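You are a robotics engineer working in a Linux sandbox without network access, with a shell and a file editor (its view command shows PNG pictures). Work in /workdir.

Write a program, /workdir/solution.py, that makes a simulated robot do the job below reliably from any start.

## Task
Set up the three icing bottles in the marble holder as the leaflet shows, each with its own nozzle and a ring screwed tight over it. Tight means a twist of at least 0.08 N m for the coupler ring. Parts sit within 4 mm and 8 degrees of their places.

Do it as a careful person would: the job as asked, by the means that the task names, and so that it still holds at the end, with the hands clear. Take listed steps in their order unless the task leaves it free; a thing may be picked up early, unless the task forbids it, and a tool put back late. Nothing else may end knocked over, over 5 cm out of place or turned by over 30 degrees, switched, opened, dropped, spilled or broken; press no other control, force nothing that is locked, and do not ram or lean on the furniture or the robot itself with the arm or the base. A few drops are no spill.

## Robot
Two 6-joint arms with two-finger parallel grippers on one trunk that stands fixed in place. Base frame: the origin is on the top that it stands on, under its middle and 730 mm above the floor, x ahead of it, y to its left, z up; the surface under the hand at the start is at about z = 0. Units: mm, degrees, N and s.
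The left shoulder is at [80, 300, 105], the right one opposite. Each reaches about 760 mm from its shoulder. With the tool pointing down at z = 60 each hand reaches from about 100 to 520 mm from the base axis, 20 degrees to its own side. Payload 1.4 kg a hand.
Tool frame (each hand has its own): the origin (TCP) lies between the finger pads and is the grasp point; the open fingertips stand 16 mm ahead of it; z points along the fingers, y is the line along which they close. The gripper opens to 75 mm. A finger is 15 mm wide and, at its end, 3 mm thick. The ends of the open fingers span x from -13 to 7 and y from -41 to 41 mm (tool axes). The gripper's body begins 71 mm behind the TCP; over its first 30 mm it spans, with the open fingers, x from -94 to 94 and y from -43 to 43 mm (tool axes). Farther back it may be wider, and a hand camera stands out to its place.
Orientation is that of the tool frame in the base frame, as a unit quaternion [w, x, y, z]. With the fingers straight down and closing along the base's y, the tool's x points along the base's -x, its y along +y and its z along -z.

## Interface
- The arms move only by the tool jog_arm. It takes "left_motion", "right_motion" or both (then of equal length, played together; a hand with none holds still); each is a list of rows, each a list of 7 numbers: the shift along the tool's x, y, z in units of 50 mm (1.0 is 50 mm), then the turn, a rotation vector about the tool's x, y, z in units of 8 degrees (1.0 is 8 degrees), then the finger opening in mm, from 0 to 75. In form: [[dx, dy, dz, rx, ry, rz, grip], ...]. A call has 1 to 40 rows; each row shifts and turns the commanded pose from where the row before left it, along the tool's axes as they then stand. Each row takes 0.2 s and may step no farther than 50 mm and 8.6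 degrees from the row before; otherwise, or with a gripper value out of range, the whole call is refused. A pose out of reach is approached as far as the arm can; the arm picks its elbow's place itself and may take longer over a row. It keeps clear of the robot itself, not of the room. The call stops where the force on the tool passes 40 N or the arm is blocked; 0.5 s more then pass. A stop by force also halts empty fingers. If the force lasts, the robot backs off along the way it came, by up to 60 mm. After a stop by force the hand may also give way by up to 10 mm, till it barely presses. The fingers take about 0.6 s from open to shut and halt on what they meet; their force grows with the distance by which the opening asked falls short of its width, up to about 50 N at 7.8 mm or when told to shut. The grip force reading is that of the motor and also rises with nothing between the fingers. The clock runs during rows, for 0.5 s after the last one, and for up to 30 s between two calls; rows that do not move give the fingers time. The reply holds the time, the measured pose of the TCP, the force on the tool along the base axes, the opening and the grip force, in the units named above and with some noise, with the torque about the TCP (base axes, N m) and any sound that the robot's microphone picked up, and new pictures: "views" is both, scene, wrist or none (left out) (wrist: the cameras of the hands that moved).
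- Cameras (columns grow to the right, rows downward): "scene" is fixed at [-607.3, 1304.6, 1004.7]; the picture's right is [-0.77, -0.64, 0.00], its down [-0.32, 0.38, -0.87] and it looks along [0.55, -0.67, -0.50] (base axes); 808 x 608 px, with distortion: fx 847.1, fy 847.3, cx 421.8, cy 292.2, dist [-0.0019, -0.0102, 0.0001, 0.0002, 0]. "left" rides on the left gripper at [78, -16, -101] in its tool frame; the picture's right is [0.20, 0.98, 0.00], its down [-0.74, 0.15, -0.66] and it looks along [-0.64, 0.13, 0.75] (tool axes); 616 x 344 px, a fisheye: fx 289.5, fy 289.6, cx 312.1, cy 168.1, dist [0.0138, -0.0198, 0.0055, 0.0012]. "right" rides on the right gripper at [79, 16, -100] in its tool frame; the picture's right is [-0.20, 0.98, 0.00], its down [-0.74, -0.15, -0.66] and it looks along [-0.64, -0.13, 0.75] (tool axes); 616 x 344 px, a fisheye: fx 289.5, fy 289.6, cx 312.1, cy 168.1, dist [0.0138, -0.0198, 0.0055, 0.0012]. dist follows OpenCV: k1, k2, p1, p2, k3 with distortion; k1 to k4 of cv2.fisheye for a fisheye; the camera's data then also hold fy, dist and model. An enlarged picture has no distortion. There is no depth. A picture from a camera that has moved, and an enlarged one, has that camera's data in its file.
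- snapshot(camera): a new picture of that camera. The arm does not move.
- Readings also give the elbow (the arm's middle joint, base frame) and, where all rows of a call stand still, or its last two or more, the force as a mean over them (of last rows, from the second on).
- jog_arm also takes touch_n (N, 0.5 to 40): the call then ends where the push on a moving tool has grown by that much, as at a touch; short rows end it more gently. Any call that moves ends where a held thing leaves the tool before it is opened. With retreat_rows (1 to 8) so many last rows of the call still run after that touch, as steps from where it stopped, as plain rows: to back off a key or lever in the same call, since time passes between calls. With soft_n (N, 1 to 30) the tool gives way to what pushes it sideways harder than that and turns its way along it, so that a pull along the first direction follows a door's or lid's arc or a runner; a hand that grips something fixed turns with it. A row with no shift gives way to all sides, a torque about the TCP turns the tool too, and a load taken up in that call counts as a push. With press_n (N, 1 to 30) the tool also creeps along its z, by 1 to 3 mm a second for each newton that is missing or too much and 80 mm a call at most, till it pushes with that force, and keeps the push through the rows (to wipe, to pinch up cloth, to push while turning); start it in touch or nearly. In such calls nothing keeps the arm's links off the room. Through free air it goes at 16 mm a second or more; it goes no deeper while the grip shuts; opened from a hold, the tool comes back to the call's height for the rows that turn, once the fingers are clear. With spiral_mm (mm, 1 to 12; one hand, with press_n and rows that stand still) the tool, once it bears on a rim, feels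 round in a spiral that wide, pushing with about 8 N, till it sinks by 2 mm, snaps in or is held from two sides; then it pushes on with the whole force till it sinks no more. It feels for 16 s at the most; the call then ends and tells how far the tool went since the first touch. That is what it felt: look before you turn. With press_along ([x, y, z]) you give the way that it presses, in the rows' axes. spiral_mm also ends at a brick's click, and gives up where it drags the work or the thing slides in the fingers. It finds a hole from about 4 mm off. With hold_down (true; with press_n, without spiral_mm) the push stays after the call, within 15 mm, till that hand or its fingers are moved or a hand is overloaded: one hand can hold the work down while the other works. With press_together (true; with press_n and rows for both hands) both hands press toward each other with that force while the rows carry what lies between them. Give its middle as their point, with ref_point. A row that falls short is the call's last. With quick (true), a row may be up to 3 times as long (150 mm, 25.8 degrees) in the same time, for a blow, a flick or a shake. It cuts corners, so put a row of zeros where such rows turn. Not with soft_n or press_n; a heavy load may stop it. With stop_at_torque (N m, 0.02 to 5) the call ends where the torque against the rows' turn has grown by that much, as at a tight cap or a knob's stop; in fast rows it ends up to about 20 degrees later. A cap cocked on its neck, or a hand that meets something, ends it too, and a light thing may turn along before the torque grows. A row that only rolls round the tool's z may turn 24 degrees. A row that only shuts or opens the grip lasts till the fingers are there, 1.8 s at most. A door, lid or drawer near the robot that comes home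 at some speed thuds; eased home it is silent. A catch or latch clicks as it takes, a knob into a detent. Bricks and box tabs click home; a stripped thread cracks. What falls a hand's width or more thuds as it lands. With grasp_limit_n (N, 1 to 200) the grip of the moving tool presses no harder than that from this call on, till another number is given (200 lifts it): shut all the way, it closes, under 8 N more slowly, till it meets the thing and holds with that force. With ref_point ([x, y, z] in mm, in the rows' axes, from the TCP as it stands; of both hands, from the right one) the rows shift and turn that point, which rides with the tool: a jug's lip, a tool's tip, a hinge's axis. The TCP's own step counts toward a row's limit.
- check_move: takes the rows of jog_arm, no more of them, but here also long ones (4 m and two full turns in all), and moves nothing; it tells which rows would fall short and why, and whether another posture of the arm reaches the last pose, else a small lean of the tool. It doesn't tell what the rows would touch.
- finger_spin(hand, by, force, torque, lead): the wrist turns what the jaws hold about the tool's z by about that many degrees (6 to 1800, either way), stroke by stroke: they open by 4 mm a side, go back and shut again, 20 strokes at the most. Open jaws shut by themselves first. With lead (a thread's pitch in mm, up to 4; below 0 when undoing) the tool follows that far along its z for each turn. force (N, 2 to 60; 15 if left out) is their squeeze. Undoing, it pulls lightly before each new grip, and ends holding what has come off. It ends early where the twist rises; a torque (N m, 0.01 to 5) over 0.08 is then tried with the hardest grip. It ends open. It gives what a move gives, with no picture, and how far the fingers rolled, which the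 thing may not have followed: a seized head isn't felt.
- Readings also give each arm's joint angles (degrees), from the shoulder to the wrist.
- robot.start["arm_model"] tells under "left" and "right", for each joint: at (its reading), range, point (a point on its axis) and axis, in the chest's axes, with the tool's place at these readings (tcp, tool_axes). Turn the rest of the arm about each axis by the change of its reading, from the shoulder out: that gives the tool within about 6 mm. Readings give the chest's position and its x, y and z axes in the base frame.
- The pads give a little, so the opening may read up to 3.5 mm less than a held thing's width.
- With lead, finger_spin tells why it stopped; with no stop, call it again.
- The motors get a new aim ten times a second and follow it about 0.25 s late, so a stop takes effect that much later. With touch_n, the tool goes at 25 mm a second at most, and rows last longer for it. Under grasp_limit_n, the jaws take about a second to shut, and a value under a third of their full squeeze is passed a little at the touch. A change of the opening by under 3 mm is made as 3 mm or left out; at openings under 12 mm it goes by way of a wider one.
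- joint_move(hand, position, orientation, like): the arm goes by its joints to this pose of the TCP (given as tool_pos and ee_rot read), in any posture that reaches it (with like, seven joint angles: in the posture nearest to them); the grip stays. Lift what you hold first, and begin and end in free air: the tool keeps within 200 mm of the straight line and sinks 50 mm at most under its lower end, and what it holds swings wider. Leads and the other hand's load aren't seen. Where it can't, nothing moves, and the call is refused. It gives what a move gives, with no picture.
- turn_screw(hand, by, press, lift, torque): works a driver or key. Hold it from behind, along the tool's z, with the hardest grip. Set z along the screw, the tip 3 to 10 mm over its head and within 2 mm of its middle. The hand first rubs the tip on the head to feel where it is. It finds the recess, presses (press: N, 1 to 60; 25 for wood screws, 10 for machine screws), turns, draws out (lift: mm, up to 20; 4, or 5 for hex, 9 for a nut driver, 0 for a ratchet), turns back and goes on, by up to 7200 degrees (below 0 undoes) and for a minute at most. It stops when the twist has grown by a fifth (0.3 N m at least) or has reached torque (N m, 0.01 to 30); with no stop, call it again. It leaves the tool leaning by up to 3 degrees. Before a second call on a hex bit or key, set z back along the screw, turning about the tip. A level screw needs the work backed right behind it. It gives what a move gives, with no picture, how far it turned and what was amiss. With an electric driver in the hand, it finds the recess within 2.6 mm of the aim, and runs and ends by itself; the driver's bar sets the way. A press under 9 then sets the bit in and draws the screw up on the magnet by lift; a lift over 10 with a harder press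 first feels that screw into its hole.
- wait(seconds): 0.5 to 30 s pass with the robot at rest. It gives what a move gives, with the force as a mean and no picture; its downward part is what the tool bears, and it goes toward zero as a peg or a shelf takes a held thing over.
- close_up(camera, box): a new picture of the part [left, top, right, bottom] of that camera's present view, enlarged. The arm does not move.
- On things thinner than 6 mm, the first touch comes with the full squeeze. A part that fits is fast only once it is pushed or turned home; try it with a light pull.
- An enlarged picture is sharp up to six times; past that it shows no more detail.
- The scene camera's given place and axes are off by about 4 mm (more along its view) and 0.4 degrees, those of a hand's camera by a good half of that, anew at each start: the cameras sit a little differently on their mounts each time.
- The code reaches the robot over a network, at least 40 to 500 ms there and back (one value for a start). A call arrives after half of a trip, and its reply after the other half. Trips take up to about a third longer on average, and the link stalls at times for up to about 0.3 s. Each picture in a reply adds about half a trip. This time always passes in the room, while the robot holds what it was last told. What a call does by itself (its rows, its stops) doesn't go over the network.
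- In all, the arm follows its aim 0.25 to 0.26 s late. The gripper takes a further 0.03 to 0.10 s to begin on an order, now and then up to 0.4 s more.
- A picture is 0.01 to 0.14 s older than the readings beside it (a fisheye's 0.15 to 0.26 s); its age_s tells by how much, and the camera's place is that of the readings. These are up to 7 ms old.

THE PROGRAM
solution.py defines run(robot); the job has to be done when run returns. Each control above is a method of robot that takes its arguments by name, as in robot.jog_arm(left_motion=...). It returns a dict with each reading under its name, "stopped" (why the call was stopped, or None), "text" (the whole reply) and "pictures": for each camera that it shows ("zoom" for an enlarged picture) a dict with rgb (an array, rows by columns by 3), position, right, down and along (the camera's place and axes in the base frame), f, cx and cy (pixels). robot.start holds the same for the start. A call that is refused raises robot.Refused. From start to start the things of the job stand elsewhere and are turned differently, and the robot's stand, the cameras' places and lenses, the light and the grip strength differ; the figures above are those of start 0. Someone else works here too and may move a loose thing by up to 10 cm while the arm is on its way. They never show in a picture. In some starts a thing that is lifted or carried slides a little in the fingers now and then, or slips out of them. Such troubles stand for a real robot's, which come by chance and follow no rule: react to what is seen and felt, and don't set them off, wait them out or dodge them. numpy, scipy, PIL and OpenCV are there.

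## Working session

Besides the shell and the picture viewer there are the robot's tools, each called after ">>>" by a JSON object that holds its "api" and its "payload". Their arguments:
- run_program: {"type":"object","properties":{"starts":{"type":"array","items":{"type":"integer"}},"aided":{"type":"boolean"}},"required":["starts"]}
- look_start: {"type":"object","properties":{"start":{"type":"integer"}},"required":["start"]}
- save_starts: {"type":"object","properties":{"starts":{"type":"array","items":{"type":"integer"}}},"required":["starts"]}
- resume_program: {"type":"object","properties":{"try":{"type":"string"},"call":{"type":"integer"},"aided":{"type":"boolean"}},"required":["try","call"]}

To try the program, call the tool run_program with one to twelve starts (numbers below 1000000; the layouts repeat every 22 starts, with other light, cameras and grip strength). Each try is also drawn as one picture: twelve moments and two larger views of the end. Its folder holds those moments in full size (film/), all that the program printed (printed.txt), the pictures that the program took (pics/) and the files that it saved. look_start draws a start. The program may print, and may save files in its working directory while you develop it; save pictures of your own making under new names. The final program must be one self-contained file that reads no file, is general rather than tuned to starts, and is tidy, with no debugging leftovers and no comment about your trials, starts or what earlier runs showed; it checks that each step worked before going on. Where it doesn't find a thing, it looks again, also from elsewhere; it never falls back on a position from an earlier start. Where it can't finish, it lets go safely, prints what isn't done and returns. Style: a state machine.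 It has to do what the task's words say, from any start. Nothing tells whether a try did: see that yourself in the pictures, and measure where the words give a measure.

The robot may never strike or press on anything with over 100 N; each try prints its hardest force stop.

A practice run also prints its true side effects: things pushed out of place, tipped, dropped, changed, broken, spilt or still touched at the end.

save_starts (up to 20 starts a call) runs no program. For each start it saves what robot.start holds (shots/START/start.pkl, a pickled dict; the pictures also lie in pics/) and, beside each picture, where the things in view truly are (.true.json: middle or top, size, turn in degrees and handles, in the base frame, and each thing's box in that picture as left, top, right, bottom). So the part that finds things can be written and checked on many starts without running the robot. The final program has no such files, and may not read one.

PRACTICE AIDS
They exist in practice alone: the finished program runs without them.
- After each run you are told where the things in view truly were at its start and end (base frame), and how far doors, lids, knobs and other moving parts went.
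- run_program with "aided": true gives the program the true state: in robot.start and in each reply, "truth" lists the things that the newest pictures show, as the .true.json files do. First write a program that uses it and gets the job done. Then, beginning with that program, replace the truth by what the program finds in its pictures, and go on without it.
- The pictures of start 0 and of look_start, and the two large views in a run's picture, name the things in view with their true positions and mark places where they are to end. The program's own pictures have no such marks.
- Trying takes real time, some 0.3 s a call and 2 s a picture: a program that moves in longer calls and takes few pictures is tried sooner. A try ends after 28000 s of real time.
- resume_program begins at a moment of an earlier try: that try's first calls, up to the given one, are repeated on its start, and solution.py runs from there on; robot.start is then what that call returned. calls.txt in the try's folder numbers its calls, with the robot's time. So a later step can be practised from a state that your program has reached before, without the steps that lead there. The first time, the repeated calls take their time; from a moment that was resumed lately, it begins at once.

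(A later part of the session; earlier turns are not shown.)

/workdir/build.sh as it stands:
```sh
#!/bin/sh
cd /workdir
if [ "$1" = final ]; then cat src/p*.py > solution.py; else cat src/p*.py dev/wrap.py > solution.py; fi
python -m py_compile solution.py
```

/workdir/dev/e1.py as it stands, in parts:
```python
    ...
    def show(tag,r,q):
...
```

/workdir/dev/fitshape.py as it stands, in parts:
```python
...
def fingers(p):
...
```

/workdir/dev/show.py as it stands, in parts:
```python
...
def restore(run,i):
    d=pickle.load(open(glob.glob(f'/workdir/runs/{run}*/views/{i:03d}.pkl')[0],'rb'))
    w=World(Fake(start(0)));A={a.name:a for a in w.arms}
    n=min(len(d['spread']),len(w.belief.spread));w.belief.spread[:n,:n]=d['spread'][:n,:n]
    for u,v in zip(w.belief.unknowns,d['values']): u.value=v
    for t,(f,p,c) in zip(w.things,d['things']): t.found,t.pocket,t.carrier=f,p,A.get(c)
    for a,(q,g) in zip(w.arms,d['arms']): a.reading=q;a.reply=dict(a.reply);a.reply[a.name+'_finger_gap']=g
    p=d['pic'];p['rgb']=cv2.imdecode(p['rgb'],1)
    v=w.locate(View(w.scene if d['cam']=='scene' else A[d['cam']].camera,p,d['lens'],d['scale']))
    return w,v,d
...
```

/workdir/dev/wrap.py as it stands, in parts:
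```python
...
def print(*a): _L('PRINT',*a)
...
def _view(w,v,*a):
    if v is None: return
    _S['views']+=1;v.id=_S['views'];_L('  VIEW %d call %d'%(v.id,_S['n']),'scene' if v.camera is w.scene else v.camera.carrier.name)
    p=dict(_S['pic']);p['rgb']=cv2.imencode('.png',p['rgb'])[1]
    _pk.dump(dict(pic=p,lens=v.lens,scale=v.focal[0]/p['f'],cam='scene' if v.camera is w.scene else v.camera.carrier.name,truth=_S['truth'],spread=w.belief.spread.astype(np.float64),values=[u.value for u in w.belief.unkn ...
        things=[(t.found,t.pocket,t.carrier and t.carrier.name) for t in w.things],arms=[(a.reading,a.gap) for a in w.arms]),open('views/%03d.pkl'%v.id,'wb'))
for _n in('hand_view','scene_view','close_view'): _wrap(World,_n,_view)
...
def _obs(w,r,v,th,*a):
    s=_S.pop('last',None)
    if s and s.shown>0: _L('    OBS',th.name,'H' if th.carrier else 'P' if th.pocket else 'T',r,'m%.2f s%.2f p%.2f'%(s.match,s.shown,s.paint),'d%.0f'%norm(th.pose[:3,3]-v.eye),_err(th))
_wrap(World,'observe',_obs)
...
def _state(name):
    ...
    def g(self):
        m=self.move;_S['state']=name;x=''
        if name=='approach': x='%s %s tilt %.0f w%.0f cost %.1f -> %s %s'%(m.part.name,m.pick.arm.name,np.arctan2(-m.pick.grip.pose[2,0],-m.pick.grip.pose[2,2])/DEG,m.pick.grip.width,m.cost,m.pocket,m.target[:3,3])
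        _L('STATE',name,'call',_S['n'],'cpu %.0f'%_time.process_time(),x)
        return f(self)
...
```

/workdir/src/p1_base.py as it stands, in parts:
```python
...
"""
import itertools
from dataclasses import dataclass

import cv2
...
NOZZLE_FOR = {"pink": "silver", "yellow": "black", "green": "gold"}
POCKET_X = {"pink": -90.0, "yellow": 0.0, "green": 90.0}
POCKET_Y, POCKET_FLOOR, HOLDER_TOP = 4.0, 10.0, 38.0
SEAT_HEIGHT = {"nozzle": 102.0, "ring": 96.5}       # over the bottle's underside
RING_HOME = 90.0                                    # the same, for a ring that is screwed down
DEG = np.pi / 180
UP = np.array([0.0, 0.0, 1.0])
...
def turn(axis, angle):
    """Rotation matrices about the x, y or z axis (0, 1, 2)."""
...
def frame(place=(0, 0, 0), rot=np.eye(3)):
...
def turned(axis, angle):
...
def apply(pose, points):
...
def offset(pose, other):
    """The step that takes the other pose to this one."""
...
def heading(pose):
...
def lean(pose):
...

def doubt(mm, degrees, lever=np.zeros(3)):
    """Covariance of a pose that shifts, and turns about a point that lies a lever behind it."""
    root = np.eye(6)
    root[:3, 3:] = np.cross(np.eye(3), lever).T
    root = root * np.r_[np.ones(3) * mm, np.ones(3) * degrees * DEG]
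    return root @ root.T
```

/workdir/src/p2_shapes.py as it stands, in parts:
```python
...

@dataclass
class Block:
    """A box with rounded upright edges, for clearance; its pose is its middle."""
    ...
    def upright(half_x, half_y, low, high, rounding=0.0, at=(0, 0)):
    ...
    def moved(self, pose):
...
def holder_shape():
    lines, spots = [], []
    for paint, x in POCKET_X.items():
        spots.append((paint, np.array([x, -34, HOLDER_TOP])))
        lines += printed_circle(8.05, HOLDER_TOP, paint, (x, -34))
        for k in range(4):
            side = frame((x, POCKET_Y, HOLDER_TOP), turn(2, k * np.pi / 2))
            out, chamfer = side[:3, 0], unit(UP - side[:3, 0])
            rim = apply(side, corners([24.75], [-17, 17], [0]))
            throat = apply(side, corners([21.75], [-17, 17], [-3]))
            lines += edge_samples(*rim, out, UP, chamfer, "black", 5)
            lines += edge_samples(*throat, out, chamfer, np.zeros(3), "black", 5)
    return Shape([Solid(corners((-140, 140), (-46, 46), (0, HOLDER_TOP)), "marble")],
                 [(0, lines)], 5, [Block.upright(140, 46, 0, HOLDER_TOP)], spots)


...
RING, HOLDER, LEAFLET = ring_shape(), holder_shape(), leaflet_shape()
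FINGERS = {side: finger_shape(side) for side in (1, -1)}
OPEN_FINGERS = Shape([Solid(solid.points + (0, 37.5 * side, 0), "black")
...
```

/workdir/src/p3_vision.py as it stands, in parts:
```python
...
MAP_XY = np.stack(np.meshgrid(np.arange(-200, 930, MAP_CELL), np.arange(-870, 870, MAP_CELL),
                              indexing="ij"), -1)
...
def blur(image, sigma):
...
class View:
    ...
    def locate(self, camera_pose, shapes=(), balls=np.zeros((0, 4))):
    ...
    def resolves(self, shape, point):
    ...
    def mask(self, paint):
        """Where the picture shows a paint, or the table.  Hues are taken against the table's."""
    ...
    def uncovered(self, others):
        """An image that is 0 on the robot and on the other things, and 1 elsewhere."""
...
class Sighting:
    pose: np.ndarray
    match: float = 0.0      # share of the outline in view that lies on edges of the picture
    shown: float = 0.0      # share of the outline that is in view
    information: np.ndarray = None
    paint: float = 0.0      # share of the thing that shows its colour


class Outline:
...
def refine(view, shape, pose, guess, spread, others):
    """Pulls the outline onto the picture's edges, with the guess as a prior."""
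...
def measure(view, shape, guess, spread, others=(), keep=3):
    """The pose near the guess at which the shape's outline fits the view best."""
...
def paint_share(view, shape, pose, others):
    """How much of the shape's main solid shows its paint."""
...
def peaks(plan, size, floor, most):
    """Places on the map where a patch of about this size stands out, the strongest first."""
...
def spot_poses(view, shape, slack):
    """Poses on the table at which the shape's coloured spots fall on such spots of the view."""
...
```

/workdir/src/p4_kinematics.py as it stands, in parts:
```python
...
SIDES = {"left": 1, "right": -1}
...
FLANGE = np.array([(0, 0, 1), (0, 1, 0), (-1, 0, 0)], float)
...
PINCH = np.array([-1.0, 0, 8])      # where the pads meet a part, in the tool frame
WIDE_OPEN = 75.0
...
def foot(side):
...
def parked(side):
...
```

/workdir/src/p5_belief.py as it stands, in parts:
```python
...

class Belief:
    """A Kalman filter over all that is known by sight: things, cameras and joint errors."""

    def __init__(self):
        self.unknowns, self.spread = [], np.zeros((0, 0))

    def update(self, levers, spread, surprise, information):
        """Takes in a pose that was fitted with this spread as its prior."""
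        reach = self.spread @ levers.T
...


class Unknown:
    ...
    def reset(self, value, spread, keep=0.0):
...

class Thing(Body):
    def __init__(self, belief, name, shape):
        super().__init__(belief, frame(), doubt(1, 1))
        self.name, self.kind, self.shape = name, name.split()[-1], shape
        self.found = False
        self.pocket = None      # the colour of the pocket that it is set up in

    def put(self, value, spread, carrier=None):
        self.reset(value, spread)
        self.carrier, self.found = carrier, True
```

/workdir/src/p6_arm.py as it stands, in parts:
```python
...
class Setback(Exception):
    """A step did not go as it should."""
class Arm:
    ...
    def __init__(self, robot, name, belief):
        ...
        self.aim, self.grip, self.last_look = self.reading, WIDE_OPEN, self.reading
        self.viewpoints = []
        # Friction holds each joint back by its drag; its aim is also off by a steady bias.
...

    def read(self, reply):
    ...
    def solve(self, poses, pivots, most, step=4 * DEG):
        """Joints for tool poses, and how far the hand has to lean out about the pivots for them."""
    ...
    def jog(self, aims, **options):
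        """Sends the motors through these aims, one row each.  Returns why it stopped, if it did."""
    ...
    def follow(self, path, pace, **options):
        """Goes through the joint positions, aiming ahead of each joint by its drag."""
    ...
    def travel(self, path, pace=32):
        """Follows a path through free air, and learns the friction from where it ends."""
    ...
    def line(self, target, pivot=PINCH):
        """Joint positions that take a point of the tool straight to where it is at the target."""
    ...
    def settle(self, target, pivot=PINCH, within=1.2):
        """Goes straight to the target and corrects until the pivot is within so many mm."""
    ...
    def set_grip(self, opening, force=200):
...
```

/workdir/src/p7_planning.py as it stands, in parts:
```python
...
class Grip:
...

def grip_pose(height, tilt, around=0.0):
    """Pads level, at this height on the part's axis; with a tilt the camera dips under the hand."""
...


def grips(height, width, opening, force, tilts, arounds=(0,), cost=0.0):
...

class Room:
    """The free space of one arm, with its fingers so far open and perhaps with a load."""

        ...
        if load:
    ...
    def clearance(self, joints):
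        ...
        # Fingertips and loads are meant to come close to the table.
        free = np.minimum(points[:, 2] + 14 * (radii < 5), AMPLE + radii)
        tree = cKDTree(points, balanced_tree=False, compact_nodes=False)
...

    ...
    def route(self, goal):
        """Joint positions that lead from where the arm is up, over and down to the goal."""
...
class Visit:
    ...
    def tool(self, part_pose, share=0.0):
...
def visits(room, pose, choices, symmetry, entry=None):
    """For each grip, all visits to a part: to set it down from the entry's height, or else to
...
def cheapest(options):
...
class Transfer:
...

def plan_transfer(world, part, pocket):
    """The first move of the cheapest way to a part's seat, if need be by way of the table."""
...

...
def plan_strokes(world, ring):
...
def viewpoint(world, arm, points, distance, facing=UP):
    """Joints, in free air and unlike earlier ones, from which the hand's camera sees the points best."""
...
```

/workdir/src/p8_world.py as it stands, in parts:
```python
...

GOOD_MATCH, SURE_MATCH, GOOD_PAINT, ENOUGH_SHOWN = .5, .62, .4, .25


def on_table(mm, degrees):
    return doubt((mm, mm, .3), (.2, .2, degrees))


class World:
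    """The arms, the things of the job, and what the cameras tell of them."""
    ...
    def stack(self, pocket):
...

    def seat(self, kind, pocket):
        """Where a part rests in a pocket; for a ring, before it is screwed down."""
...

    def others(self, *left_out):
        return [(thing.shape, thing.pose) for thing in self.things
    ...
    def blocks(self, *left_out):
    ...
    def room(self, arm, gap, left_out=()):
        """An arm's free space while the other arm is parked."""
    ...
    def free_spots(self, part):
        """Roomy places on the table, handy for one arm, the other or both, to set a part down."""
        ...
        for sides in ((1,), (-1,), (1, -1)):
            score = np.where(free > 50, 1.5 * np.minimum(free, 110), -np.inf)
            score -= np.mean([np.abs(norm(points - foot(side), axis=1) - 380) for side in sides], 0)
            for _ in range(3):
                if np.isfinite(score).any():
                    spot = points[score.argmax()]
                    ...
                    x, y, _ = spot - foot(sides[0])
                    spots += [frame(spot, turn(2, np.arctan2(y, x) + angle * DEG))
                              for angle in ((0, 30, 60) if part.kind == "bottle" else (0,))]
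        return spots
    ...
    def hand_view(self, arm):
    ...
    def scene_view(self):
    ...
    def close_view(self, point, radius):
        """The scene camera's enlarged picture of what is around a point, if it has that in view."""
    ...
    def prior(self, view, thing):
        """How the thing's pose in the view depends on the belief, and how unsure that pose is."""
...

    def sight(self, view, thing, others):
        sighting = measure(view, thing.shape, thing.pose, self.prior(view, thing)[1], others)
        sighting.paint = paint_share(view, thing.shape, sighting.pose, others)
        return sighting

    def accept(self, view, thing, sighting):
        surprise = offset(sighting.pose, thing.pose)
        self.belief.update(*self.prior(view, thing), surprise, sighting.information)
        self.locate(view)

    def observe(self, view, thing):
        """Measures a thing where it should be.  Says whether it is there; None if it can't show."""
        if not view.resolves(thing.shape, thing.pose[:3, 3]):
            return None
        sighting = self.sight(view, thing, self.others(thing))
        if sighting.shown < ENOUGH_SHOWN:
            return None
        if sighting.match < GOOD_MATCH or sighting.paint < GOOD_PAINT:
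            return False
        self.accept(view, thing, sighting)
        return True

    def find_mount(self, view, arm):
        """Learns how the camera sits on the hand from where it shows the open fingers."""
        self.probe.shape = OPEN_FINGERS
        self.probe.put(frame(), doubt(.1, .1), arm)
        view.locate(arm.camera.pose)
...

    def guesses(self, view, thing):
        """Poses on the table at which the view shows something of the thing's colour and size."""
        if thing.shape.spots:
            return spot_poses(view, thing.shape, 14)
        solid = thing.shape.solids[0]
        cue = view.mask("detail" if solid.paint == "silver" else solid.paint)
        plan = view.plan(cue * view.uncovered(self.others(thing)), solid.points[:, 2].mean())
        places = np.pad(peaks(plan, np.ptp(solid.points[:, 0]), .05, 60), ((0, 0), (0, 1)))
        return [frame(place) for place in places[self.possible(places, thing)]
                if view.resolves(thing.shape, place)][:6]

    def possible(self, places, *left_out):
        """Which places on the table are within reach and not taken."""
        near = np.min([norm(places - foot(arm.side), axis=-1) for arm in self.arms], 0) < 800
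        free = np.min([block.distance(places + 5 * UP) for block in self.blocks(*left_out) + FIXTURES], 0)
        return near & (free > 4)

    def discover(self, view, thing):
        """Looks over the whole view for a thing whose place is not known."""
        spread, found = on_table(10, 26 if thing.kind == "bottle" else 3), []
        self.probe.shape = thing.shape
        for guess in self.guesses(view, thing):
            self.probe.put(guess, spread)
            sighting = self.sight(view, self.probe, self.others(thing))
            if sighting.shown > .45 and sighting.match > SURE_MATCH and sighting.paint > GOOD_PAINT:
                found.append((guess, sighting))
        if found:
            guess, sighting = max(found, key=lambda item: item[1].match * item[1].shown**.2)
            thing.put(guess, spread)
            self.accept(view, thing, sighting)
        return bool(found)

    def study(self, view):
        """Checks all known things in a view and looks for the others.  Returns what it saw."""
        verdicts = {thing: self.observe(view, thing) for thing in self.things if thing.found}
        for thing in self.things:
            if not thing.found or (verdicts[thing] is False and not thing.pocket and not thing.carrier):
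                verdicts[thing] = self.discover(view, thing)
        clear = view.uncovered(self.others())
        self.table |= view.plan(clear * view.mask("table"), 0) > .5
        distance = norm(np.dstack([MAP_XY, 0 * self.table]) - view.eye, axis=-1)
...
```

```bash
cd /workdir && cat > dev/ed.py <<'EOF'
def sub(path,a,b,count=1):
    path='/workdir/src/'+[f for f in __import__('os').listdir('/workdir/src') if f.startswith(path)][0] if '/' not in path else path
    s=open(path).read()
    assert a in s,(path,a)
    open(path,'w').write(s.replace(a,b,count))
def between(path,a,b,new):
    path='/workdir/src/'+[f for f in __import__('os').listdir('/workdir/src') if f.startswith(path)][0] if '/' not in path else path
    s=open(path).read();i=s.index(a);j=s.index(b,i) if b else len(s)
    open(path,'w').write(s[:i]+new+s[j:])
EOF
cd dev && python - <<'EOF'
from ed import *
between('p5','class Thing',None,'''class Thing(Body):
    def __init__(self, belief, name, shape):
        super().__init__(belief, frame(), doubt(1, 1))
        self.name, self.kind, self.shape = name, name.split()[-1], shape
        self.trust = MISSING
        self.fallen = False     # whether it may lie any way up
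        self.pocket = None      # the colour of the pocket that it is set up in

    @property
    def found(self):
        return self.trust > MISSING

    @property
    def middle(self):
        return apply(self.pose, self.shape.middle)

    def put(self, value, spread, carrier=None, trust=KNOWN):
        self.reset(value, spread)
        self.carrier, self.trust = carrier, trust


''')
sub('p5','class Belief:','''# Trust in a thing's place: it goes up with each look that shows the thing, and down with each miss.
MISSING, DOUBTFUL, KNOWN, CHECKED = range(4)


class Belief:''')
sub('p2','''FINGERS = {side''','''# The ways a part can rest on the table; the first is upright.
RESTS = {"bottle": [frame(), frame(21 * UP, turn(1, 90 * DEG))],
         "nozzle": [frame(), frame(13.3 * UP, turn(1, 100 * DEG))],
         "ring": [frame(), frame(18.5 * UP, turn(1, 90 * DEG)), frame(18 * UP, turn(1, 180 * DEG))]}
FINGERS = {side''')
between('p7','def grip_pose','class Room','''def grips(height, width, opening, force, tilts, arounds=(0,), cost=0.0, shallow=0.0):
    """Pads at this height on the part's axis; with a tilt the camera dips toward the part's foot."""
    return [Grip(frame(height * UP, turn(2, around * DEG) @ turn(1, (90 - tilt) * DEG) @ FLANGE)
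                 @ frame(-PINCH - shallow * UP), width, opening, force,
                 cost + min(((tilt - 15) / 35)**2, 2.5)) for tilt in tilts for around in arounds]


FROM_ABOVE = (-30, -20, -10, 0, 10, 20, 30, 38, 44, 49)
SIDE_ON = (-75, -60, -50, -42, 55, 62, 70, 80, 90)
FROM_BELOW = (131, 137, -125, -131, -137, -160, 180)
GRIPS = {"bottle": grips(70, 42, 70, 25, FROM_ABOVE) + grips(62, 42, 64, 45, SIDE_ON)
         + grips(98, 26.5, 70, 25, (40, 50, 60, 68, 74, 79), range(0, 90, 15), 2),
         "nozzle": grips(14, 25, 48, 12, FROM_ABOVE) + grips(12, 25, 44, 12, SIDE_ON, shallow=3),
         "ring": grips(14, 36.5, 58, 12, FROM_ABOVE) + grips(11, 36.5, 54, 12, SIDE_ON)
         + grips(4, 36.5, 58, 12, FROM_BELOW)}
SCREW_GRIPS = grips(12, 36.5, 52, 15, range(0, 90, 8))


''')
between('p7','def plan_transfer','@dataclass\nclass Strokes','''def plan_transfer(world, part, pocket, hold=None):
    """The first move of the cheapest way to a part's seat, if need be by way of the table.

    A part that is in a hand already starts from that hold."""
    choices = ([hold] if hold else []) + GRIPS[part.kind]
    usual = GRIPS[part.kind][0]
    rooms = [world.room(arm, usual.opening, [part]) for arm in world.arms]

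    def best_visits(pose, entry=None, rooms=rooms):
        return [cheapest(options) for room in rooms
                for options in visits(room, pose, choices, SYMMETRY[part.kind], entry)]

    def link(picks, places, target, further=0.0, into=None):
        return cheapest([Transfer(pick.cost + place.cost + further, part, pick, place, target, into)
                         for pick, place in zip(picks, places)
                         if not into or pick.grip.width == usual.width])

    seat = world.seat(part.kind, pocket)
    there = best_visits(seat, ENTRY[part.kind], [
        world.room(arm, usual.opening, [part] + world.stack(pocket)) for arm in world.arms])
    here = best_visits(part.pose) if not hold else [
        replace(visit, cost=0 if visit.grip is hold and visit.arm is part.carrier else np.inf)
        for visit in there]
    options = [link(here, there, seat, into=pocket)]
    if options[0].cost > cheapest(here).cost + cheapest(there).cost + SET_DOWN_COST:
        spots = [(spot, best_visits(spot, 30), best_visits(spot)) for spot in world.free_spots(part)]
        to_go = [link(picks, there, seat, into=pocket).cost for _, _, picks in spots]
        to_go = [min([cost] + [link(picks, places, spot, rest + SET_DOWN_COST).cost
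                               for (spot, places, _), rest in zip(spots, to_go)])
                 for (_, _, picks), cost in zip(spots, to_go)]
        options += [link(here, places, spot, rest + SET_DOWN_COST)
                    for (spot, places, _), rest in zip(spots, to_go)]
    return cheapest(options)


''')
sub('p1','from dataclasses import dataclass','from dataclasses import dataclass, replace')
sub('p7','''        free = np.minimum(points[:, 2] + 14 * (radii < 5), AMPLE + radii)''','''        above = points[:, 2] - radii
        free = np.minimum(np.where(radii < 5, np.minimum(4 * above + 8, above + 14), above), AMPLE) + radii''')

# ---- world
sub('p8','''def on_table(mm, degrees):
    return doubt((mm, mm, .3), (.2, .2, degrees))
''','''# How far a part can be from the middle of its seat.
SEAT_PLAY = {"bottle": doubt((.5, .5, .2), (.3, .3, 1.5)), "nozzle": doubt((.8, .8, .3), .7),
             "ring": doubt((.5, .5, .8), 1.5)}


def resting(mm, degrees, fallen=False, lever=np.zeros(3)):
    """How unsure the pose of a thing on the table is; what has fallen may lean on something."""
    return doubt((mm, mm, 2 if fallen else .3), (*[4 if fallen else .2] * 2, degrees), lever)
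''')
between('p8','    def seat(self','    def others','''    def base(self, kind, pocket):
        """What a part rests on in a pocket, and its place on that; for a ring, before screwing."""
        if kind == "bottle":
            return self.holder, frame((POCKET_X[pocket], POCKET_Y, POCKET_FLOOR))
        return self.stack(pocket)[0], frame(SEAT_HEIGHT[kind] * UP)

    def seat(self, kind, pocket):
        base, place = self.base(kind, pocket)
        return base.pose @ place

    def lose(self, thing):
        """Forgets where a thing is, but for the place to begin the search at."""
        for part in self.parts:
            if part.carrier is thing and thing is not self.holder:
                self.lose(part)
        thing.put(thing.pose, doubt(1, 1), trust=MISSING)
        thing.pocket = None
        self.searched[:] = 0

''')
sub('p8','''        spots = []
        for sides in ((1,), (-1,), (1, -1)):''','''        upright, *tipped = RESTS[part.kind][:1 if lean(part.pose) < 30 * DEG else 3]
        rests = [turned(2, angle * DEG) @ upright for angle in (0, 30, 60)[:3 if part.kind == "bottle" else 1]]
        rests += [turned(2, angle * DEG) @ rest for rest in tipped[:1] for angle in range(0, 360, 90)]
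        rests += tipped[1:]
        spots = []
        for sides in ((1,), (-1,), (1, -1)):''')
sub('p8','''            score = np.where(free > 50, 1.5 * np.minimum(free, 110), -np.inf)''','''            score = np.where(free > (85 if tipped else 50), 1.5 * np.minimum(free, 110), -np.inf)''')
sub('p8','''            for _ in range(3):
                if np.isfinite(score)''','''            for _ in range(2 if tipped else 3):
                if np.isfinite(score)''')
sub('p8','''                    spots += [frame(spot, turn(2, np.arctan2(y, x) + angle * DEG))
                              for angle in ((0, 30, 60) if part.kind == "bottle" else (0,))]''','''                    spots += [centred(turned(2, np.arctan2(y, x)) @ rest, part.shape.middle, spot)
                              for rest in rests]''')
sub('p1','''def doubt(''','''def centred(pose, point, place):
    """The pose shifted so that its point stands over the place, and raised by that place's height."""
    return frame(place - apply(pose, point) * (1, 1, 0)) @ pose


def doubt(''')
between('p8','    def sight(self','    def find_mount','''    def sight(self, view, thing, others):
        spread = self.prior(view, thing)[1]
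        sighting = measure(view, thing.shape, thing.pose, spread, others)
        sighting.paint = paint_share(view, thing.shape, sighting.pose, others)
        step = offset(sighting.pose, thing.pose)
        sighting.surprise = np.sqrt(step @ np.linalg.solve(spread, step))
        return sighting

    def accept(self, view, thing, sighting):
        step = offset(sighting.pose, thing.pose)
        self.belief.update(*self.prior(view, thing), step, sighting.information)
        self.locate(view)

    def observe(self, view, thing):
        """Measures a thing where it should be.  Says whether it is there; None if it can't show."""
        if not view.resolves(thing.shape, thing.pose[:3, 3]):
            return None
        sighting = self.sight(view, thing, self.others(thing))
        if sighting.shown < ENOUGH_SHOWN:
            return None
        if sighting.match < GOOD_MATCH or sighting.paint < GOOD_PAINT or sighting.surprise > MOST_SURPRISE:
            return False if sighting.shown > WELL_SHOWN or thing.carrier else None
        self.accept(view, thing, sighting)
        return True

''')
sub('p8','GOOD_MATCH, SURE_MATCH, GOOD_PAINT, ENOUGH_SHOWN = .5, .62, .4, .25','''GOOD_MATCH, SURE_MATCH, GOOD_PAINT, MOST_SURPRISE = .55, .66, .4, 7.0
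ENOUGH_SHOWN, WELL_SHOWN = .25, .6''')
sub('p3','''    paint: float = 0.0      # share of the thing that shows its colour
''','''    paint: float = 0.0      # share of the thing that shows its colour
    surprise: float = 0.0   # by how many standard deviations it is off the expected pose
''')
between('p8','    def guesses(self',None,'''    def guesses(self, view, thing):
        """Resting poses, with their spread, at which the view shows something like the thing."""
        if thing.shape.spots:
            return [(pose, resting(10, 3)) for pose in spot_poses(view, thing.shape, 14)]
        solid, found = thing.shape.solids[0], []
        heart, size = solid.points.mean(0), np.ptp(solid.points[:, 0])
        cue = view.mask("detail" if solid.paint == "silver" else solid.paint)
        cue = cue * view.uncovered(self.others(thing))
        for floor, rest in itertools.product((0, HOLDER_TOP), RESTS[thing.kind]):
            plan = view.plan(cue, floor + apply(rest, heart)[2])
            places = np.pad(peaks(plan, size, .05, 60), ((0, 0), (0, 1)), constant_values=floor)
            places = [place for place in places[self.possible(places, thing)]
                      if view.resolves(thing.shape, place)][:3 if thing.fallen else 6]
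            lying = abs(rest[2, 2]) < .5
            for place, angle in itertools.product(places, range(0, 360, 45 if lying else 360)):
                pose = centred(turned(2, angle * DEG) @ rest, heart, place)
                degrees = 15 if lying else 26 if thing.kind == "bottle" else 3
                found.append((pose, resting(10, degrees, thing.fallen, pose[:3, 3] - place)))
            if not thing.fallen:
                break
        return found

    def possible(self, places, *left_out):
        """Which places are within reach, not taken, and on the table or on top of the holder."""
        near = np.min([norm(places - foot(arm.side), axis=-1) for arm in self.arms], 0) < 800
        free = np.min([block.distance(places + 5 * UP) for block in self.blocks(*left_out) + FIXTURES], 0)
        borne = (places[..., 2] == 0) | (HOLDER.blocks[0].moved(self.holder.pose).distance(places) < 5)
        return near & (free > 4) & borne

    def discover(self, view, thing):
        """Looks over the whole view for a thing whose place is not known."""
        self.probe.shape, found = thing.shape, []
        for guess, spread in self.guesses(view, thing):
            self.probe.put(guess, spread)
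            sighting = self.sight(view, self.probe, self.others(thing))
            enough = .45 if thing.shape.spots else WELL_SHOWN
            if sighting.shown > enough and sighting.match > SURE_MATCH and sighting.paint > GOOD_PAINT:
                found.append((guess, sighting))
        if found:
            guess, sighting = max(found, key=lambda item: item[1].match * item[1].shown**.2)
            # The guess came from this same view, so it says nothing of where on the table it is.
            angle = heading(sighting.pose @ inv(guess))
            guess = centred(turned(2, angle) @ guess, np.zeros(3), sighting.pose[:3, 3] * (1, 1, 0))
            thing.put(guess, resting(300, 60, thing.fallen), trust=DOUBTFUL)
            self.accept(view, thing, refine(view, thing.shape, sighting.pose, guess,
                                            self.prior(view, thing)[1], self.others(thing)))
        return bool(found)

    def study(self, view):
        """Checks all known things in a view and looks for the others.  Returns what it saw."""
        verdicts = {thing: self.observe(view, thing) for thing in self.things
                    if thing.found and not isinstance(thing.carrier, Arm)}
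        for thing in self.things:
            verdict = verdicts.get(thing)
            if verdict and view.camera is not self.scene:
                thing.trust = max(thing.trust, KNOWN)
            elif not thing.found or verdict is False:
                if (thing.carrier or not self.discover(view, thing)) and thing.found:
                    thing.trust -= 1
                    if not thing.found:
                        self.lose(thing)
        clear = view.uncovered(self.others())
        self.table |= view.plan(clear * view.mask("table"), 0) > .5
        distance = norm(np.dstack([MAP_XY, 0 * self.table]) - view.eye, axis=-1)
        self.searched += view.plan(clear, 0) * np.clip(2 - distance / view.focal[0], 0, 1)
        return verdicts

    def unsearched(self, around, spread):
        """Some places where a missing thing may be: near the table seen so far, and little looked at."""
        places = np.dstack([MAP_XY, 0 * self.table])[::5, ::5]
        weight = np.exp(-2 * self.searched[::5, ::5]) * np.minimum(blur(self.table[::5, ::5], 4), .3)**2
        weight = (weight + 1e-6) * self.possible(places)
        weight *= np.exp(-norm(places - around * (1, 1, 0), axis=-1) / spread)
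        return self.random.choice(places.reshape(-1, 3), 80, p=weight.ravel() / weight.sum())


''')
EOF
cat > /workdir/src/p9_job.py <<'EOF'
# ----------------------------------------------------------------------------------- job

MOST_SETBACKS, MOST_LOOKS = 40, 24
KINDS = ("bottle", "nozzle", "ring")
# Heights over its seat by which a part goes down; it is lined up at the first.
DESCENT = {"bottle": (35, 20, 0), "nozzle": (16, 0), "ring": (54, 38, 18, 7, 0)}
THREAD_TURN, THREAD_DEPTH = 720 * DEG, SEAT_HEIGHT["ring"] - RING_HOME
TIGHT_TORQUE = .2       # N m; well over the 0.08 asked for, since the reading is rough


def in_fingers(pose, loose=1.0):
    """How unsure a held part's pose is: it can slide between the pads and swing about them."""
    return doubt((3 * loose, .5, 3 * loose), (1, 5 * loose, 1), pose[:3, 3] - PINCH)


class Job:
    """The state machine.  Each state is a method that returns the next state."""

    def __init__(self, robot):
        self.robot, self.world = robot, World(robot)
        self.pocket = None      # the colour of the pocket being worked on
        self.move = None        # the transfer under way
        self.strokes = None     # the screwing under way
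        self.tight = set()      # pockets whose ring is tight
        self.calibrated = False
        self.setbacks = 0

    def run(self):
        state = self.raise_hands
        while state:
            try:
                state = state()
            except (Setback, self.robot.Refused) as trouble:
                print(f"Setback in {state.__name__}: {trouble}")
                self.setbacks += 1
                state = self.recover if self.setbacks < MOST_SETBACKS else None

    # ---- common moves

    def go(self, arm, joints):
        for other in self.world.arms:
            if other is not arm:
                self.park(other)
        arm.travel(self.world.room(arm, arm.gap).route(joints))

    def go_to(self, arm, pose, pivot=PINCH):
        joints, leans = arm.solve(pose[None], apply(pose, pivot)[None], 35 * DEG, DEG)
        if np.isinf(leans[0]):
            raise Setback(f"the {arm.name} arm does not reach its place")
        self.go(arm, joints[0])

    def park(self, arm):
        if np.abs(arm.joints - parked(arm.side)).max() > 6 * DEG:
            arm.travel(self.world.room(arm, arm.gap).route(parked(arm.side)))

    def look_at(self, points, distance, arms=None):
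        """Takes the hand that sees the points best to where it does, and returns its view."""
        score, joints, arm = max(((*viewpoint(self.world, arm, points, distance), arm)
                                  for arm in arms or self.world.arms), key=lambda option: option[0])
        if score <= 0:
            raise Setback("no hand can look there")
        arm.viewpoints.append(joints)
        self.go(arm, joints)
        return self.world.hand_view(arm)

    def unsure(self):
        world = self.world
        return [thing for thing in [world.holder] + world.parts if thing.trust < KNOWN]

    def held(self):
        return next((part for part in self.world.parts if isinstance(part.carrier, Arm)), None)

    # ---- finding things

    def raise_hands(self):
        for arm in self.world.arms:
            self.world.find_mount(self.world.hand_view(arm), arm)
            arm.travel([*arm.line(frame(170 * UP) @ arm.pose), parked(arm.side)])
        return self.survey

    def survey(self):
        world = self.world
        world.study(world.scene_view())
        for x, y in itertools.product((180, 540), (0, 400, -400)):
            if not all(thing.found for thing in world.things):
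                view = world.close_view(np.array([x, y, 20]), 250)
                if view:
                    world.study(view)
        return self.search

    def calibrate(self):
        world = self.world
        for arm in world.arms:
            for distance in (380, 300, 240):
                world.study(self.look_at(apply(world.holder.pose, HOLDER.points), distance, [arm]))
                if not world.holder.found:
                    return self.search
        self.calibrated = True
        return self.search

    def search(self):
        world = self.world
        for look in range(MOST_LOOKS):
            if world.holder.found and not self.calibrated:
                return self.calibrate
            if not self.unsure():
                return self.choose
            thing = self.unsure()[0]
            if thing.found:
                if world.study(self.look_at(thing.middle[None], 150 + 1.2 * thing.shape.radius)).get(thing):
                    thing.trust = CHECKED
            else:
                thing.fallen |= look > 6
                world.study(self.look_at(world.unsearched(thing.middle, 60 + 40 * look), 300))
        raise Setback("not found: " + ", ".join(thing.name for thing in self.unsure()))

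    # ---- moving a part

    def choose(self):
        world, held = self.world, self.held()
        if self.unsure():
            return self.search
        if held:
            hold = replace(self.move.pick.grip, pose=inv(held.value))
            move = plan_transfer(world, held, self.pocket, hold)
            if np.isinf(move.cost):
                raise Setback(f"the {held.name} cannot be set down")
            self.move = move
            return self.carry
        pockets = sorted(set(POCKET_X) - self.tight, key=lambda pocket: -min(
            norm(world.seat("bottle", pocket)[:3, 3] - foot(side)) for side in SIDES.values()))
        if not pockets:
            return self.inspect
        counts = [len(world.stack(pocket)) for pocket in pockets]
        if max(counts) == len(KINDS):
            self.pocket = pockets[np.argmax(counts)]
            return self.engage
        for pocket, count in zip(pockets, counts):
            if count == min(counts):
                name = (f"{pocket} bottle", f"{NOZZLE_FOR[pocket]} nozzle", "ring")[count]
                self.pocket = pocket
                self.move = cheapest(plan_transfer(world, part, pocket) for part in world.parts
                                     if part.name == name and not part.pocket)
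                if np.isfinite(self.move.cost):
                    return self.approach
        raise Setback(f"no hand can bring the {self.move.part.name} to its place")

    def approach(self):
        world, part, pick = self.world, self.move.part, self.move.pick
        arm, planned = pick.arm, part.pose
        self.go_to(arm, pick.tool(planned, 1))
        arm.set_grip(pick.grip.opening)
        if world.study(world.hand_view(arm))[part] is False:
            raise Setback(f"the {part.name} is not where it was")
        change = offset(part.pose, planned)
        if self.unsure() or norm(change[:3]) > 12:
            return self.choose
        arm.settle(pick.tool(part.pose, .4), within=4)
        if not world.observe(world.hand_view(arm), part):
            raise Setback(f"the {part.name} is not where it was")
        arm.settle(pick.tool(part.pose, .1), within=2.5)
        arm.settle(pick.tool(part.pose))
        return self.grasp

    def check_hold(self):
        grip, arm = self.move.pick.grip, self.move.pick.arm
        if not grip.width - 5 < arm.gap < grip.width + 3:
            raise Setback(f"the {self.move.part.name} is not held well: the opening is {arm.gap} mm")

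    def measure_hold(self):
        """Looks how the part sits in the fingers.  Returns the view."""
        world, part = self.world, self.move.part
        view = world.hand_view(self.move.pick.arm)
        self.check_hold()
        for loose in (1, 4):
            part.reset(part.value, in_fingers(part.value, loose))
            if world.observe(view, part):
                break
        return view

    def grasp(self):
        part, pick = self.move.part, self.move.pick
        pick.arm.set_grip(0, pick.grip.force)
        self.check_hold()
        held = inv(pick.grip.pose)
        part.put(held, in_fingers(held), pick.arm)
        pick.arm.travel(pick.arm.line(frame(40 * UP) @ pick.arm.pose), 12)
        self.measure_hold()
        return self.carry

    def over_target(self, height):
        """The tool's pose that has the held part so high over its target, and the pivot for it."""
        move = self.move
        if move.pocket:
            move.target = self.world.seat(move.part.kind, move.pocket)
        return frame(height * UP) @ move.target @ move.place.spin @ inv(move.part.value), move.part.value[:3, 3]

    def check_seat(self, view):
        """Measures what the part is to rest on."""
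        world, pocket = self.world, self.move.pocket
        verdicts = [world.observe(view, thing) for thing in [world.holder] + world.stack(pocket)]
        if pocket and False in verdicts and not any(verdicts):
            world.holder.trust = DOUBTFUL
            raise Setback("the holder is not where it was")

    def carry(self):
        self.go_to(self.move.place.arm, *self.over_target(self.move.place.way[2] + 8))
        self.check_seat(self.measure_hold())
        return self.insert

    def insert(self):
        move, arm = self.move, self.move.place.arm
        first, *heights = DESCENT[move.part.kind] if move.pocket else (20, 0)
        for _ in range(3):
            arm.settle(*self.over_target(first))
            self.check_seat(self.measure_hold())
            pose, pivot = self.over_target(first)
            if norm((apply(pose, pivot) - apply(arm.pose, pivot))[:2]) < 1.5:
                break
        for height in heights:
            arm.follow(arm.line(*self.over_target(height - 1.5)), 6)
            self.check_hold()
            if (move.part.pose - move.target)[2, 3] > height + 1.5 and move.pocket:
                pose, pivot = self.over_target(height - 3)
                spiral = [radius * turn(2, radius * 2.5)[:, 0] for radius in np.arange(1, 6, .35)]
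                arm.follow([arm.line(frame(shift) @ pose, pivot)[-1] for shift in spiral + [0 * UP]], 2)
                self.check_hold()
            if (move.part.pose - move.target)[2, 3] > height + 4:
                raise Setback(f"the {move.part.name} does not go down")
        return self.release

    def release(self):
        move, part, arm = self.move, self.move.part, self.move.place.arm
        arm.set_grip(move.pick.grip.width + 18)
        if move.pocket:
            base, place = self.world.base(part.kind, move.pocket)
            part.put(place, doubt(2, 4), base)
        else:
            part.put(move.target, resting(4, 8), trust=DOUBTFUL)
        part.pocket, part.fallen = move.pocket, True
        arm.travel(arm.line(frame(move.place.way) @ arm.pose), 12)
        return self.verify if move.pocket else self.search

    def seated(self, part, view):
        """Whether the view shows the part on its seat, at any depth of its thread if it is a ring."""
        world = self.world
        seen = [world.observe(view, thing) for thing in (world.holder, part.carrier, part)][-1]
        off = part.value[:3, 3] - world.base(part.kind, part.pocket)[1][:3, 3]
        depth = THREAD_DEPTH if part.kind == "ring" else 0
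        return seen and norm(off[:2]) < 3 and -3 - depth < off[2] < 3 and lean(part.value) < 6 * DEG

    def verify(self):
        world, part = self.world, self.move.part
        if not (self.seated(part, world.hand_view(self.move.place.arm))
                or any(self.seated(part, self.look_at(part.middle[None], 200)) for _ in range(2))):
            part.put(part.pose, doubt(4, 10), trust=DOUBTFUL)
            part.pocket = None
            raise Setback(f"the {part.name} does not sit in its place")
        part.reset(world.base(part.kind, part.pocket)[1], SEAT_PLAY[part.kind])
        return self.choose

    # ---- screwing

    @property
    def ring(self):
        return next(part for part in self.world.stack(self.pocket) if part.kind == "ring")

    def engage(self):
        world, ring = self.world, self.ring
        self.strokes = plan_strokes(world, ring)
        visit = self.strokes.visit
        self.go_to(visit.arm, visit.tool(ring.pose, 1))
        visit.arm.set_grip(visit.grip.opening)
        for share in (.5, 0):
            view = world.hand_view(visit.arm)
            verdicts = [world.observe(view, thing) for thing in [world.holder] + world.stack(self.pocket)]
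            if not any(verdicts):
                world.holder.trust = DOUBTFUL
                raise Setback("the holder is not where it was")
            visit.arm.settle(visit.tool(ring.pose, share))
        return self.tighten

    def swing(self, start, end):
        """Joint positions that take the hand round the ring from one angle to another."""
        visit, axis = self.strokes.visit, self.ring.carrier.pose @ frame(self.ring.value[2, 3] * UP)
        poses = visit.tool(axis @ turned(2, np.linspace(start, end, 16)))
        joints, leans = visit.arm.solve(poses, poses[:, :3, 3] + poses[:, :3, :3] @ PINCH, 20 * DEG, .5 * DEG)
        if np.isinf(leans).any():
            raise Setback(f"the {visit.arm.name} arm does not reach round the ring")
        return joints

    def tighten(self):
        strokes, ring = self.strokes, self.ring
        arm, grip = strokes.visit.arm, strokes.visit.grip
        done, angle, stops = 0.0, 0.0, 0
        while stops < 2 and done < THREAD_TURN + 2 * np.pi:
            arm.travel(self.swing(angle, strokes.back))
            arm.set_grip(0, grip.force)
            if abs(arm.gap - grip.width) > 4:
                raise Setback(f"the ring is not held well: the opening is {arm.gap} mm")
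            before = arm.pose
            stopped = arm.follow(self.swing(strokes.back, strokes.forth), 26, stop_at_torque=TIGHT_TORQUE)
            angle = strokes.back + offset(arm.pose, before)[5]
            done += strokes.back - angle
            stops = stops + 1 if stopped else 0
            if stopped:
                arm.follow(self.swing(angle, angle - 9 * DEG), 8)
            arm.set_grip(grip.opening)
            sunk = (strokes.back - angle) / THREAD_TURN * THREAD_DEPTH
            ring.value[2, 3] = max(ring.value[2, 3] - sunk, RING_HOME)
        arm.travel(self.swing(angle, 0))
        arm.travel(arm.line(frame(.5 * strokes.visit.way) @ arm.pose), 16)
        ring.reset(ring.value, doubt((.5, .5, 3), 2))
        self.seated(ring, self.world.hand_view(arm))
        print("turned", done / DEG, stops, ring.value[:3, 3], lean(ring.value) / DEG)
        self.tight.add(self.pocket)
        return self.choose

    # ---- ending

    def inspect(self):
        for arm in self.world.arms:
            self.park(arm)
        self.world.study(self.look_at(apply(self.world.holder.pose, HOLDER.points + 90 * UP), 300))
        for arm in self.world.arms:
            self.park(arm)

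    def recover(self):
        world, held = self.world, self.held()
        for arm in world.arms:
            arm.jog([arm.aim] * 3)
            if held and held.carrier is arm and arm.gap < 10:
                held.fallen = True
                world.lose(held)
                held = None
            if not (held and held.carrier is arm) and arm.grip == 0:
                arm.set_grip(min(max(arm.gap, 30) + 18, WIDE_OPEN))
            if arm.pose[2, 3] < 200:
                arm.travel(arm.line(frame(50 * UP) @ arm.pose), 12)
        if self.move and not self.move.part.carrier:
            self.move.part.trust = min(self.move.part.trust, DOUBTFUL)
        return self.search


def run(robot):
    Job(robot).run()
EOF
cd /workdir/dev && python - <<'EOF'
from ed import *
W='/workdir/dev/wrap.py'
sub(W,"things=[(t.found,t.pocket,t.carrier and t.carrier.name) for t in w.things]","things=[(t.trust,t.pocket,t.carrier and t.carrier.name,t.fallen) for t in w.things]")
sub(W,"""'H' if th.carrier else 'P' if th.pocket else 'T',r,'m%.2f s%.2f p%.2f'%(s.match,s.shown,s.paint)""","""'P' if th.pocket else 'H' if th.carrier else 'T',r,'m%.2f s%.2f p%.2f z%.1f'%(s.match,s.shown,s.paint,s.surprise)""")
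sub(W,"if name=='approach':","if name in('approach','carry'):")
S='/workdir/dev/show.py'
sub(S,"A={a.name:a for a in w.arms}","A={a.name:a for a in w.arms+w.things}")
sub(S,"for t,(f,p,c) in zip(w.things,d['things']): t.found,t.pocket,t.carrier=f,p,A.get(c)","for t,(f,p,c,fa) in zip(w.things,d['things']): t.trust,t.pocket,t.carrier,t.fallen=f,p,A.get(c),fa")
sub('p6','self.viewpoints = []','self.viewpoints = deque(maxlen=8)')
sub('p1','import itertools\n','import itertools\nfrom collections import deque\n')
sub('p9','MOST_SETBACKS, MOST_LOOKS = 40, 24','MOST_SETBACKS, MOST_LOOKS = 8, 16')
EOF
cd /workdir && ./build.sh
```

```text
(no output)
```

>>> {"api": "run_program", "payload": {"starts": [0,3,7,9], "aided": true}}

```text
start 0: the program ran to its end; ended at 858 s after 386 calls; force stops 0; side effects: none; picture: runs/014_start0/film.png
truly, at the start (base frame, mm): marble bottle holder middle [402.0, 199.0, 19.0], turned 83.0 degrees; pink icing bottle middle [437.0, 427.0, 56.0], turned 89.0 degrees; silver star nozzle middle [179.0, 89.0, 21.0], turned -159.0 degrees; yellow icing bottle middle [308.0, 479.0, 56.0], turned 177.0 degrees; black round nozzle middle [360.0, -147.0, 21.0], turned 172.0 degrees; green icing bottle middle [519.0, 168.0, 56.0], turned -110.0 degrees; gold fluted nozzle middle [352.0, -212.0, 21.0], turned -168.0 degrees; coupler ring middle [537.0, 255.0, 9.0], turned 123.0 degrees; coupler ring middle [593.0, -68.0, 9.0], turned 19.0 degrees; coupler ring middle [312.0, -2.0, 9.0], turned -138.0 degrees; leaflet middle [737.0, 292.0, 133.0], turned -89.0 degrees
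truly, at the end (base frame, mm): marble bottle holder middle [402.0, 199.0, 19.0], turned 83.0 degrees; pink icing bottle middle [387.0, 110.0, 66.0], turned 79.0 degrees; silver star nozzle middle [387.0, 110.0, 133.0], turned -125.0 degrees; yellow icing bottle middle [398.0, 199.0, 66.0], turned 169.0 degrees; black round nozzle middle [397.0, 199.0, 133.0], turned -153.0 degrees; green icing bottle middle [409.0, 288.0, 66.0], turned -101.0 degrees; gold fluted nozzle middle [409.0, 289.0, 133.0], turned -117.0 degrees; coupler ring middle [398.0, 199.0, 109.0], turned 94.0 degrees; coupler ring middle [409.0, 288.0, 109.0], turned 34.0 degrees; coupler ring middle [387.0, 110.0, 109.0], turned -117.0 degrees
tight 3 setbacks 1

start 3: the program ran to its end; ended at 177 s after 82 calls; force stops 0; side effects: ib green is still touched; picture: runs/014_start3/film.png
truly, at the start (base frame, mm): marble bottle holder middle [298.0, 51.0, 19.0], turned -43.0 degrees; pink icing bottle middle [641.0, 208.0, 56.0], turned -136.0 degrees; silver star nozzle middle [128.0, 72.0, 21.0], turned -74.0 degrees; yellow icing bottle middle [434.0, 219.0, 56.0], turned 139.0 degrees; black round nozzle middle [182.0, 45.0, 21.0], turned -53.0 degrees; green icing bottle middle [476.0, 113.0, 56.0], turned 131.0 degrees; gold fluted nozzle middle [331.0, -150.0, 21.0], turned 138.0 degrees; coupler ring middle [88.0, -39.0, 9.0], turned 179.0 degrees; coupler ring middle [229.0, -133.0, 9.0], turned -119.0 degrees; coupler ring middle [244.0, -57.0, 9.0], turned -132.0 degrees; leaflet middle [609.0, -61.0, 133.0], turned -141.0 degrees
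truly, at the end (base frame, mm): marble bottle holder middle [298.0, 51.0, 19.0], turned -43.0 degrees; pink icing bottle middle [641.0, 208.0, 56.0], turned -136.0 degrees; silver star nozzle middle [128.0, 72.0, 21.0], turned -74.0 degrees; yellow icing bottle middle [434.0, 219.0, 56.0], turned 139.0 degrees; black round nozzle middle [182.0, 45.0, 21.0], turned -53.0 degrees; green icing bottle middle [342.0, 17.0, 94.0], turned 131.0 degrees; gold fluted nozzle middle [331.0, -150.0, 21.0], turned 138.0 degrees; coupler ring middle [88.0, -39.0, 9.0], turned 179.0 degrees; coupler ring middle [229.0, -133.0, 9.0], turned -119.0 degrees; coupler ring middle [244.0, -57.0, 9.0], turned -132.0 degrees; leaflet middle [609.0, -61.0, 133.0], turned -141.0 degrees
tight 0 setbacks 8

start 7: the program ran to its end; ended at 1187 s after 455 calls; force stops 0; side effects: none; picture: runs/014_start7/film.png
truly, at the start (base frame, mm): marble bottle holder middle [441.0, 92.0, 19.0], turned -132.0 degrees; pink icing bottle middle [402.0, 232.0, 56.0], turned -5.0 degrees; silver star nozzle middle [336.0, 267.0, 21.0], turned -11.0 degrees; yellow icing bottle middle [622.0, 105.0, 56.0], turned -83.0 degrees; black round nozzle middle [442.0, -51.0, 21.0], turned -56.0 degrees; green icing bottle middle [559.0, 363.0, 56.0], turned 83.0 degrees; gold fluted nozzle middle [259.0, -31.0, 21.0], turned 136.0 degrees; coupler ring middle [324.0, -50.0, 9.0], turned 150.0 degrees; coupler ring middle [288.0, -248.0, 9.0], turned -153.0 degrees; coupler ring middle [172.0, 3.0, 9.0], turned 3.0 degrees; leaflet middle [731.0, -33.0, 133.0], turned -136.0 degrees
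truly, at the end (base frame, mm): marble bottle holder middle [441.0, 93.0, 19.0], turned -132.0 degrees; pink icing bottle middle [503.0, 157.0, 66.0], turned -135.0 degrees; silver star nozzle middle [504.0, 157.0, 133.0], turned -26.0 degrees; yellow icing bottle middle [444.0, 90.0, 66.0], turned -135.0 degrees; black round nozzle middle [444.0, 90.0, 133.0], turned -85.0 degrees; green icing bottle middle [384.0, 23.0, 66.0], turned 45.0 degrees; gold fluted nozzle middle [384.0, 23.0, 133.0], turned 121.0 degrees; coupler ring middle [384.0, 23.0, 109.0], turned 150.0 degrees; coupler ring middle [444.0, 90.0, 109.0], turned -120.0 degrees; coupler ring middle [503.0, 157.0, 109.0], turned 61.0 degrees
tight 3 setbacks 1

start 9: the program ran to its end; ended at 817 s after 369 calls; force stops 0; side effects: none; picture: runs/014_start9/film.png
truly, at the start (base frame, mm): marble bottle holder middle [269.0, 141.0, 19.0], turned 152.0 degrees; pink icing bottle middle [307.0, 590.0, 56.0], turned 104.0 degrees; silver star nozzle middle [387.0, -167.0, 21.0], turned 76.0 degrees; yellow icing bottle middle [358.0, 333.0, 56.0], turned 105.0 degrees; black round nozzle middle [467.0, 90.0, 21.0], turned -10.0 degrees; green icing bottle middle [440.0, 415.0, 56.0], turned -85.0 degrees; gold fluted nozzle middle [495.0, -14.0, 21.0], turned -90.0 degrees; coupler ring middle [275.0, -53.0, 9.0], turned -171.0 degrees; coupler ring middle [381.0, -36.0, 9.0], turned 30.0 degrees; coupler ring middle [498.0, 174.0, 9.0], turned -13.0 degrees; leaflet middle [725.0, 236.0, 133.0], turned -101.0 degrees
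truly, at the end (base frame, mm): marble bottle holder middle [269.0, 141.0, 19.0], turned 152.0 degrees; pink icing bottle middle [346.0, 95.0, 66.0], turned 58.0 degrees; silver star nozzle middle [346.0, 95.0, 133.0], turned 103.0 degrees; yellow icing bottle middle [267.0, 138.0, 66.0], turned 58.0 degrees; black round nozzle middle [267.0, 138.0, 133.0], turned -14.0 degrees; green icing bottle middle [188.0, 181.0, 66.0], turned -122.0 degrees; gold fluted nozzle middle [187.0, 181.0, 133.0], turned -112.0 degrees; coupler ring middle [188.0, 181.0, 109.0], turned 67.0 degrees; coupler ring middle [346.0, 95.0, 109.0], turned 42.0 degrees; coupler ring middle [267.0, 138.0, 109.0], turned -47.0 degrees
tight 3 setbacks 1
```

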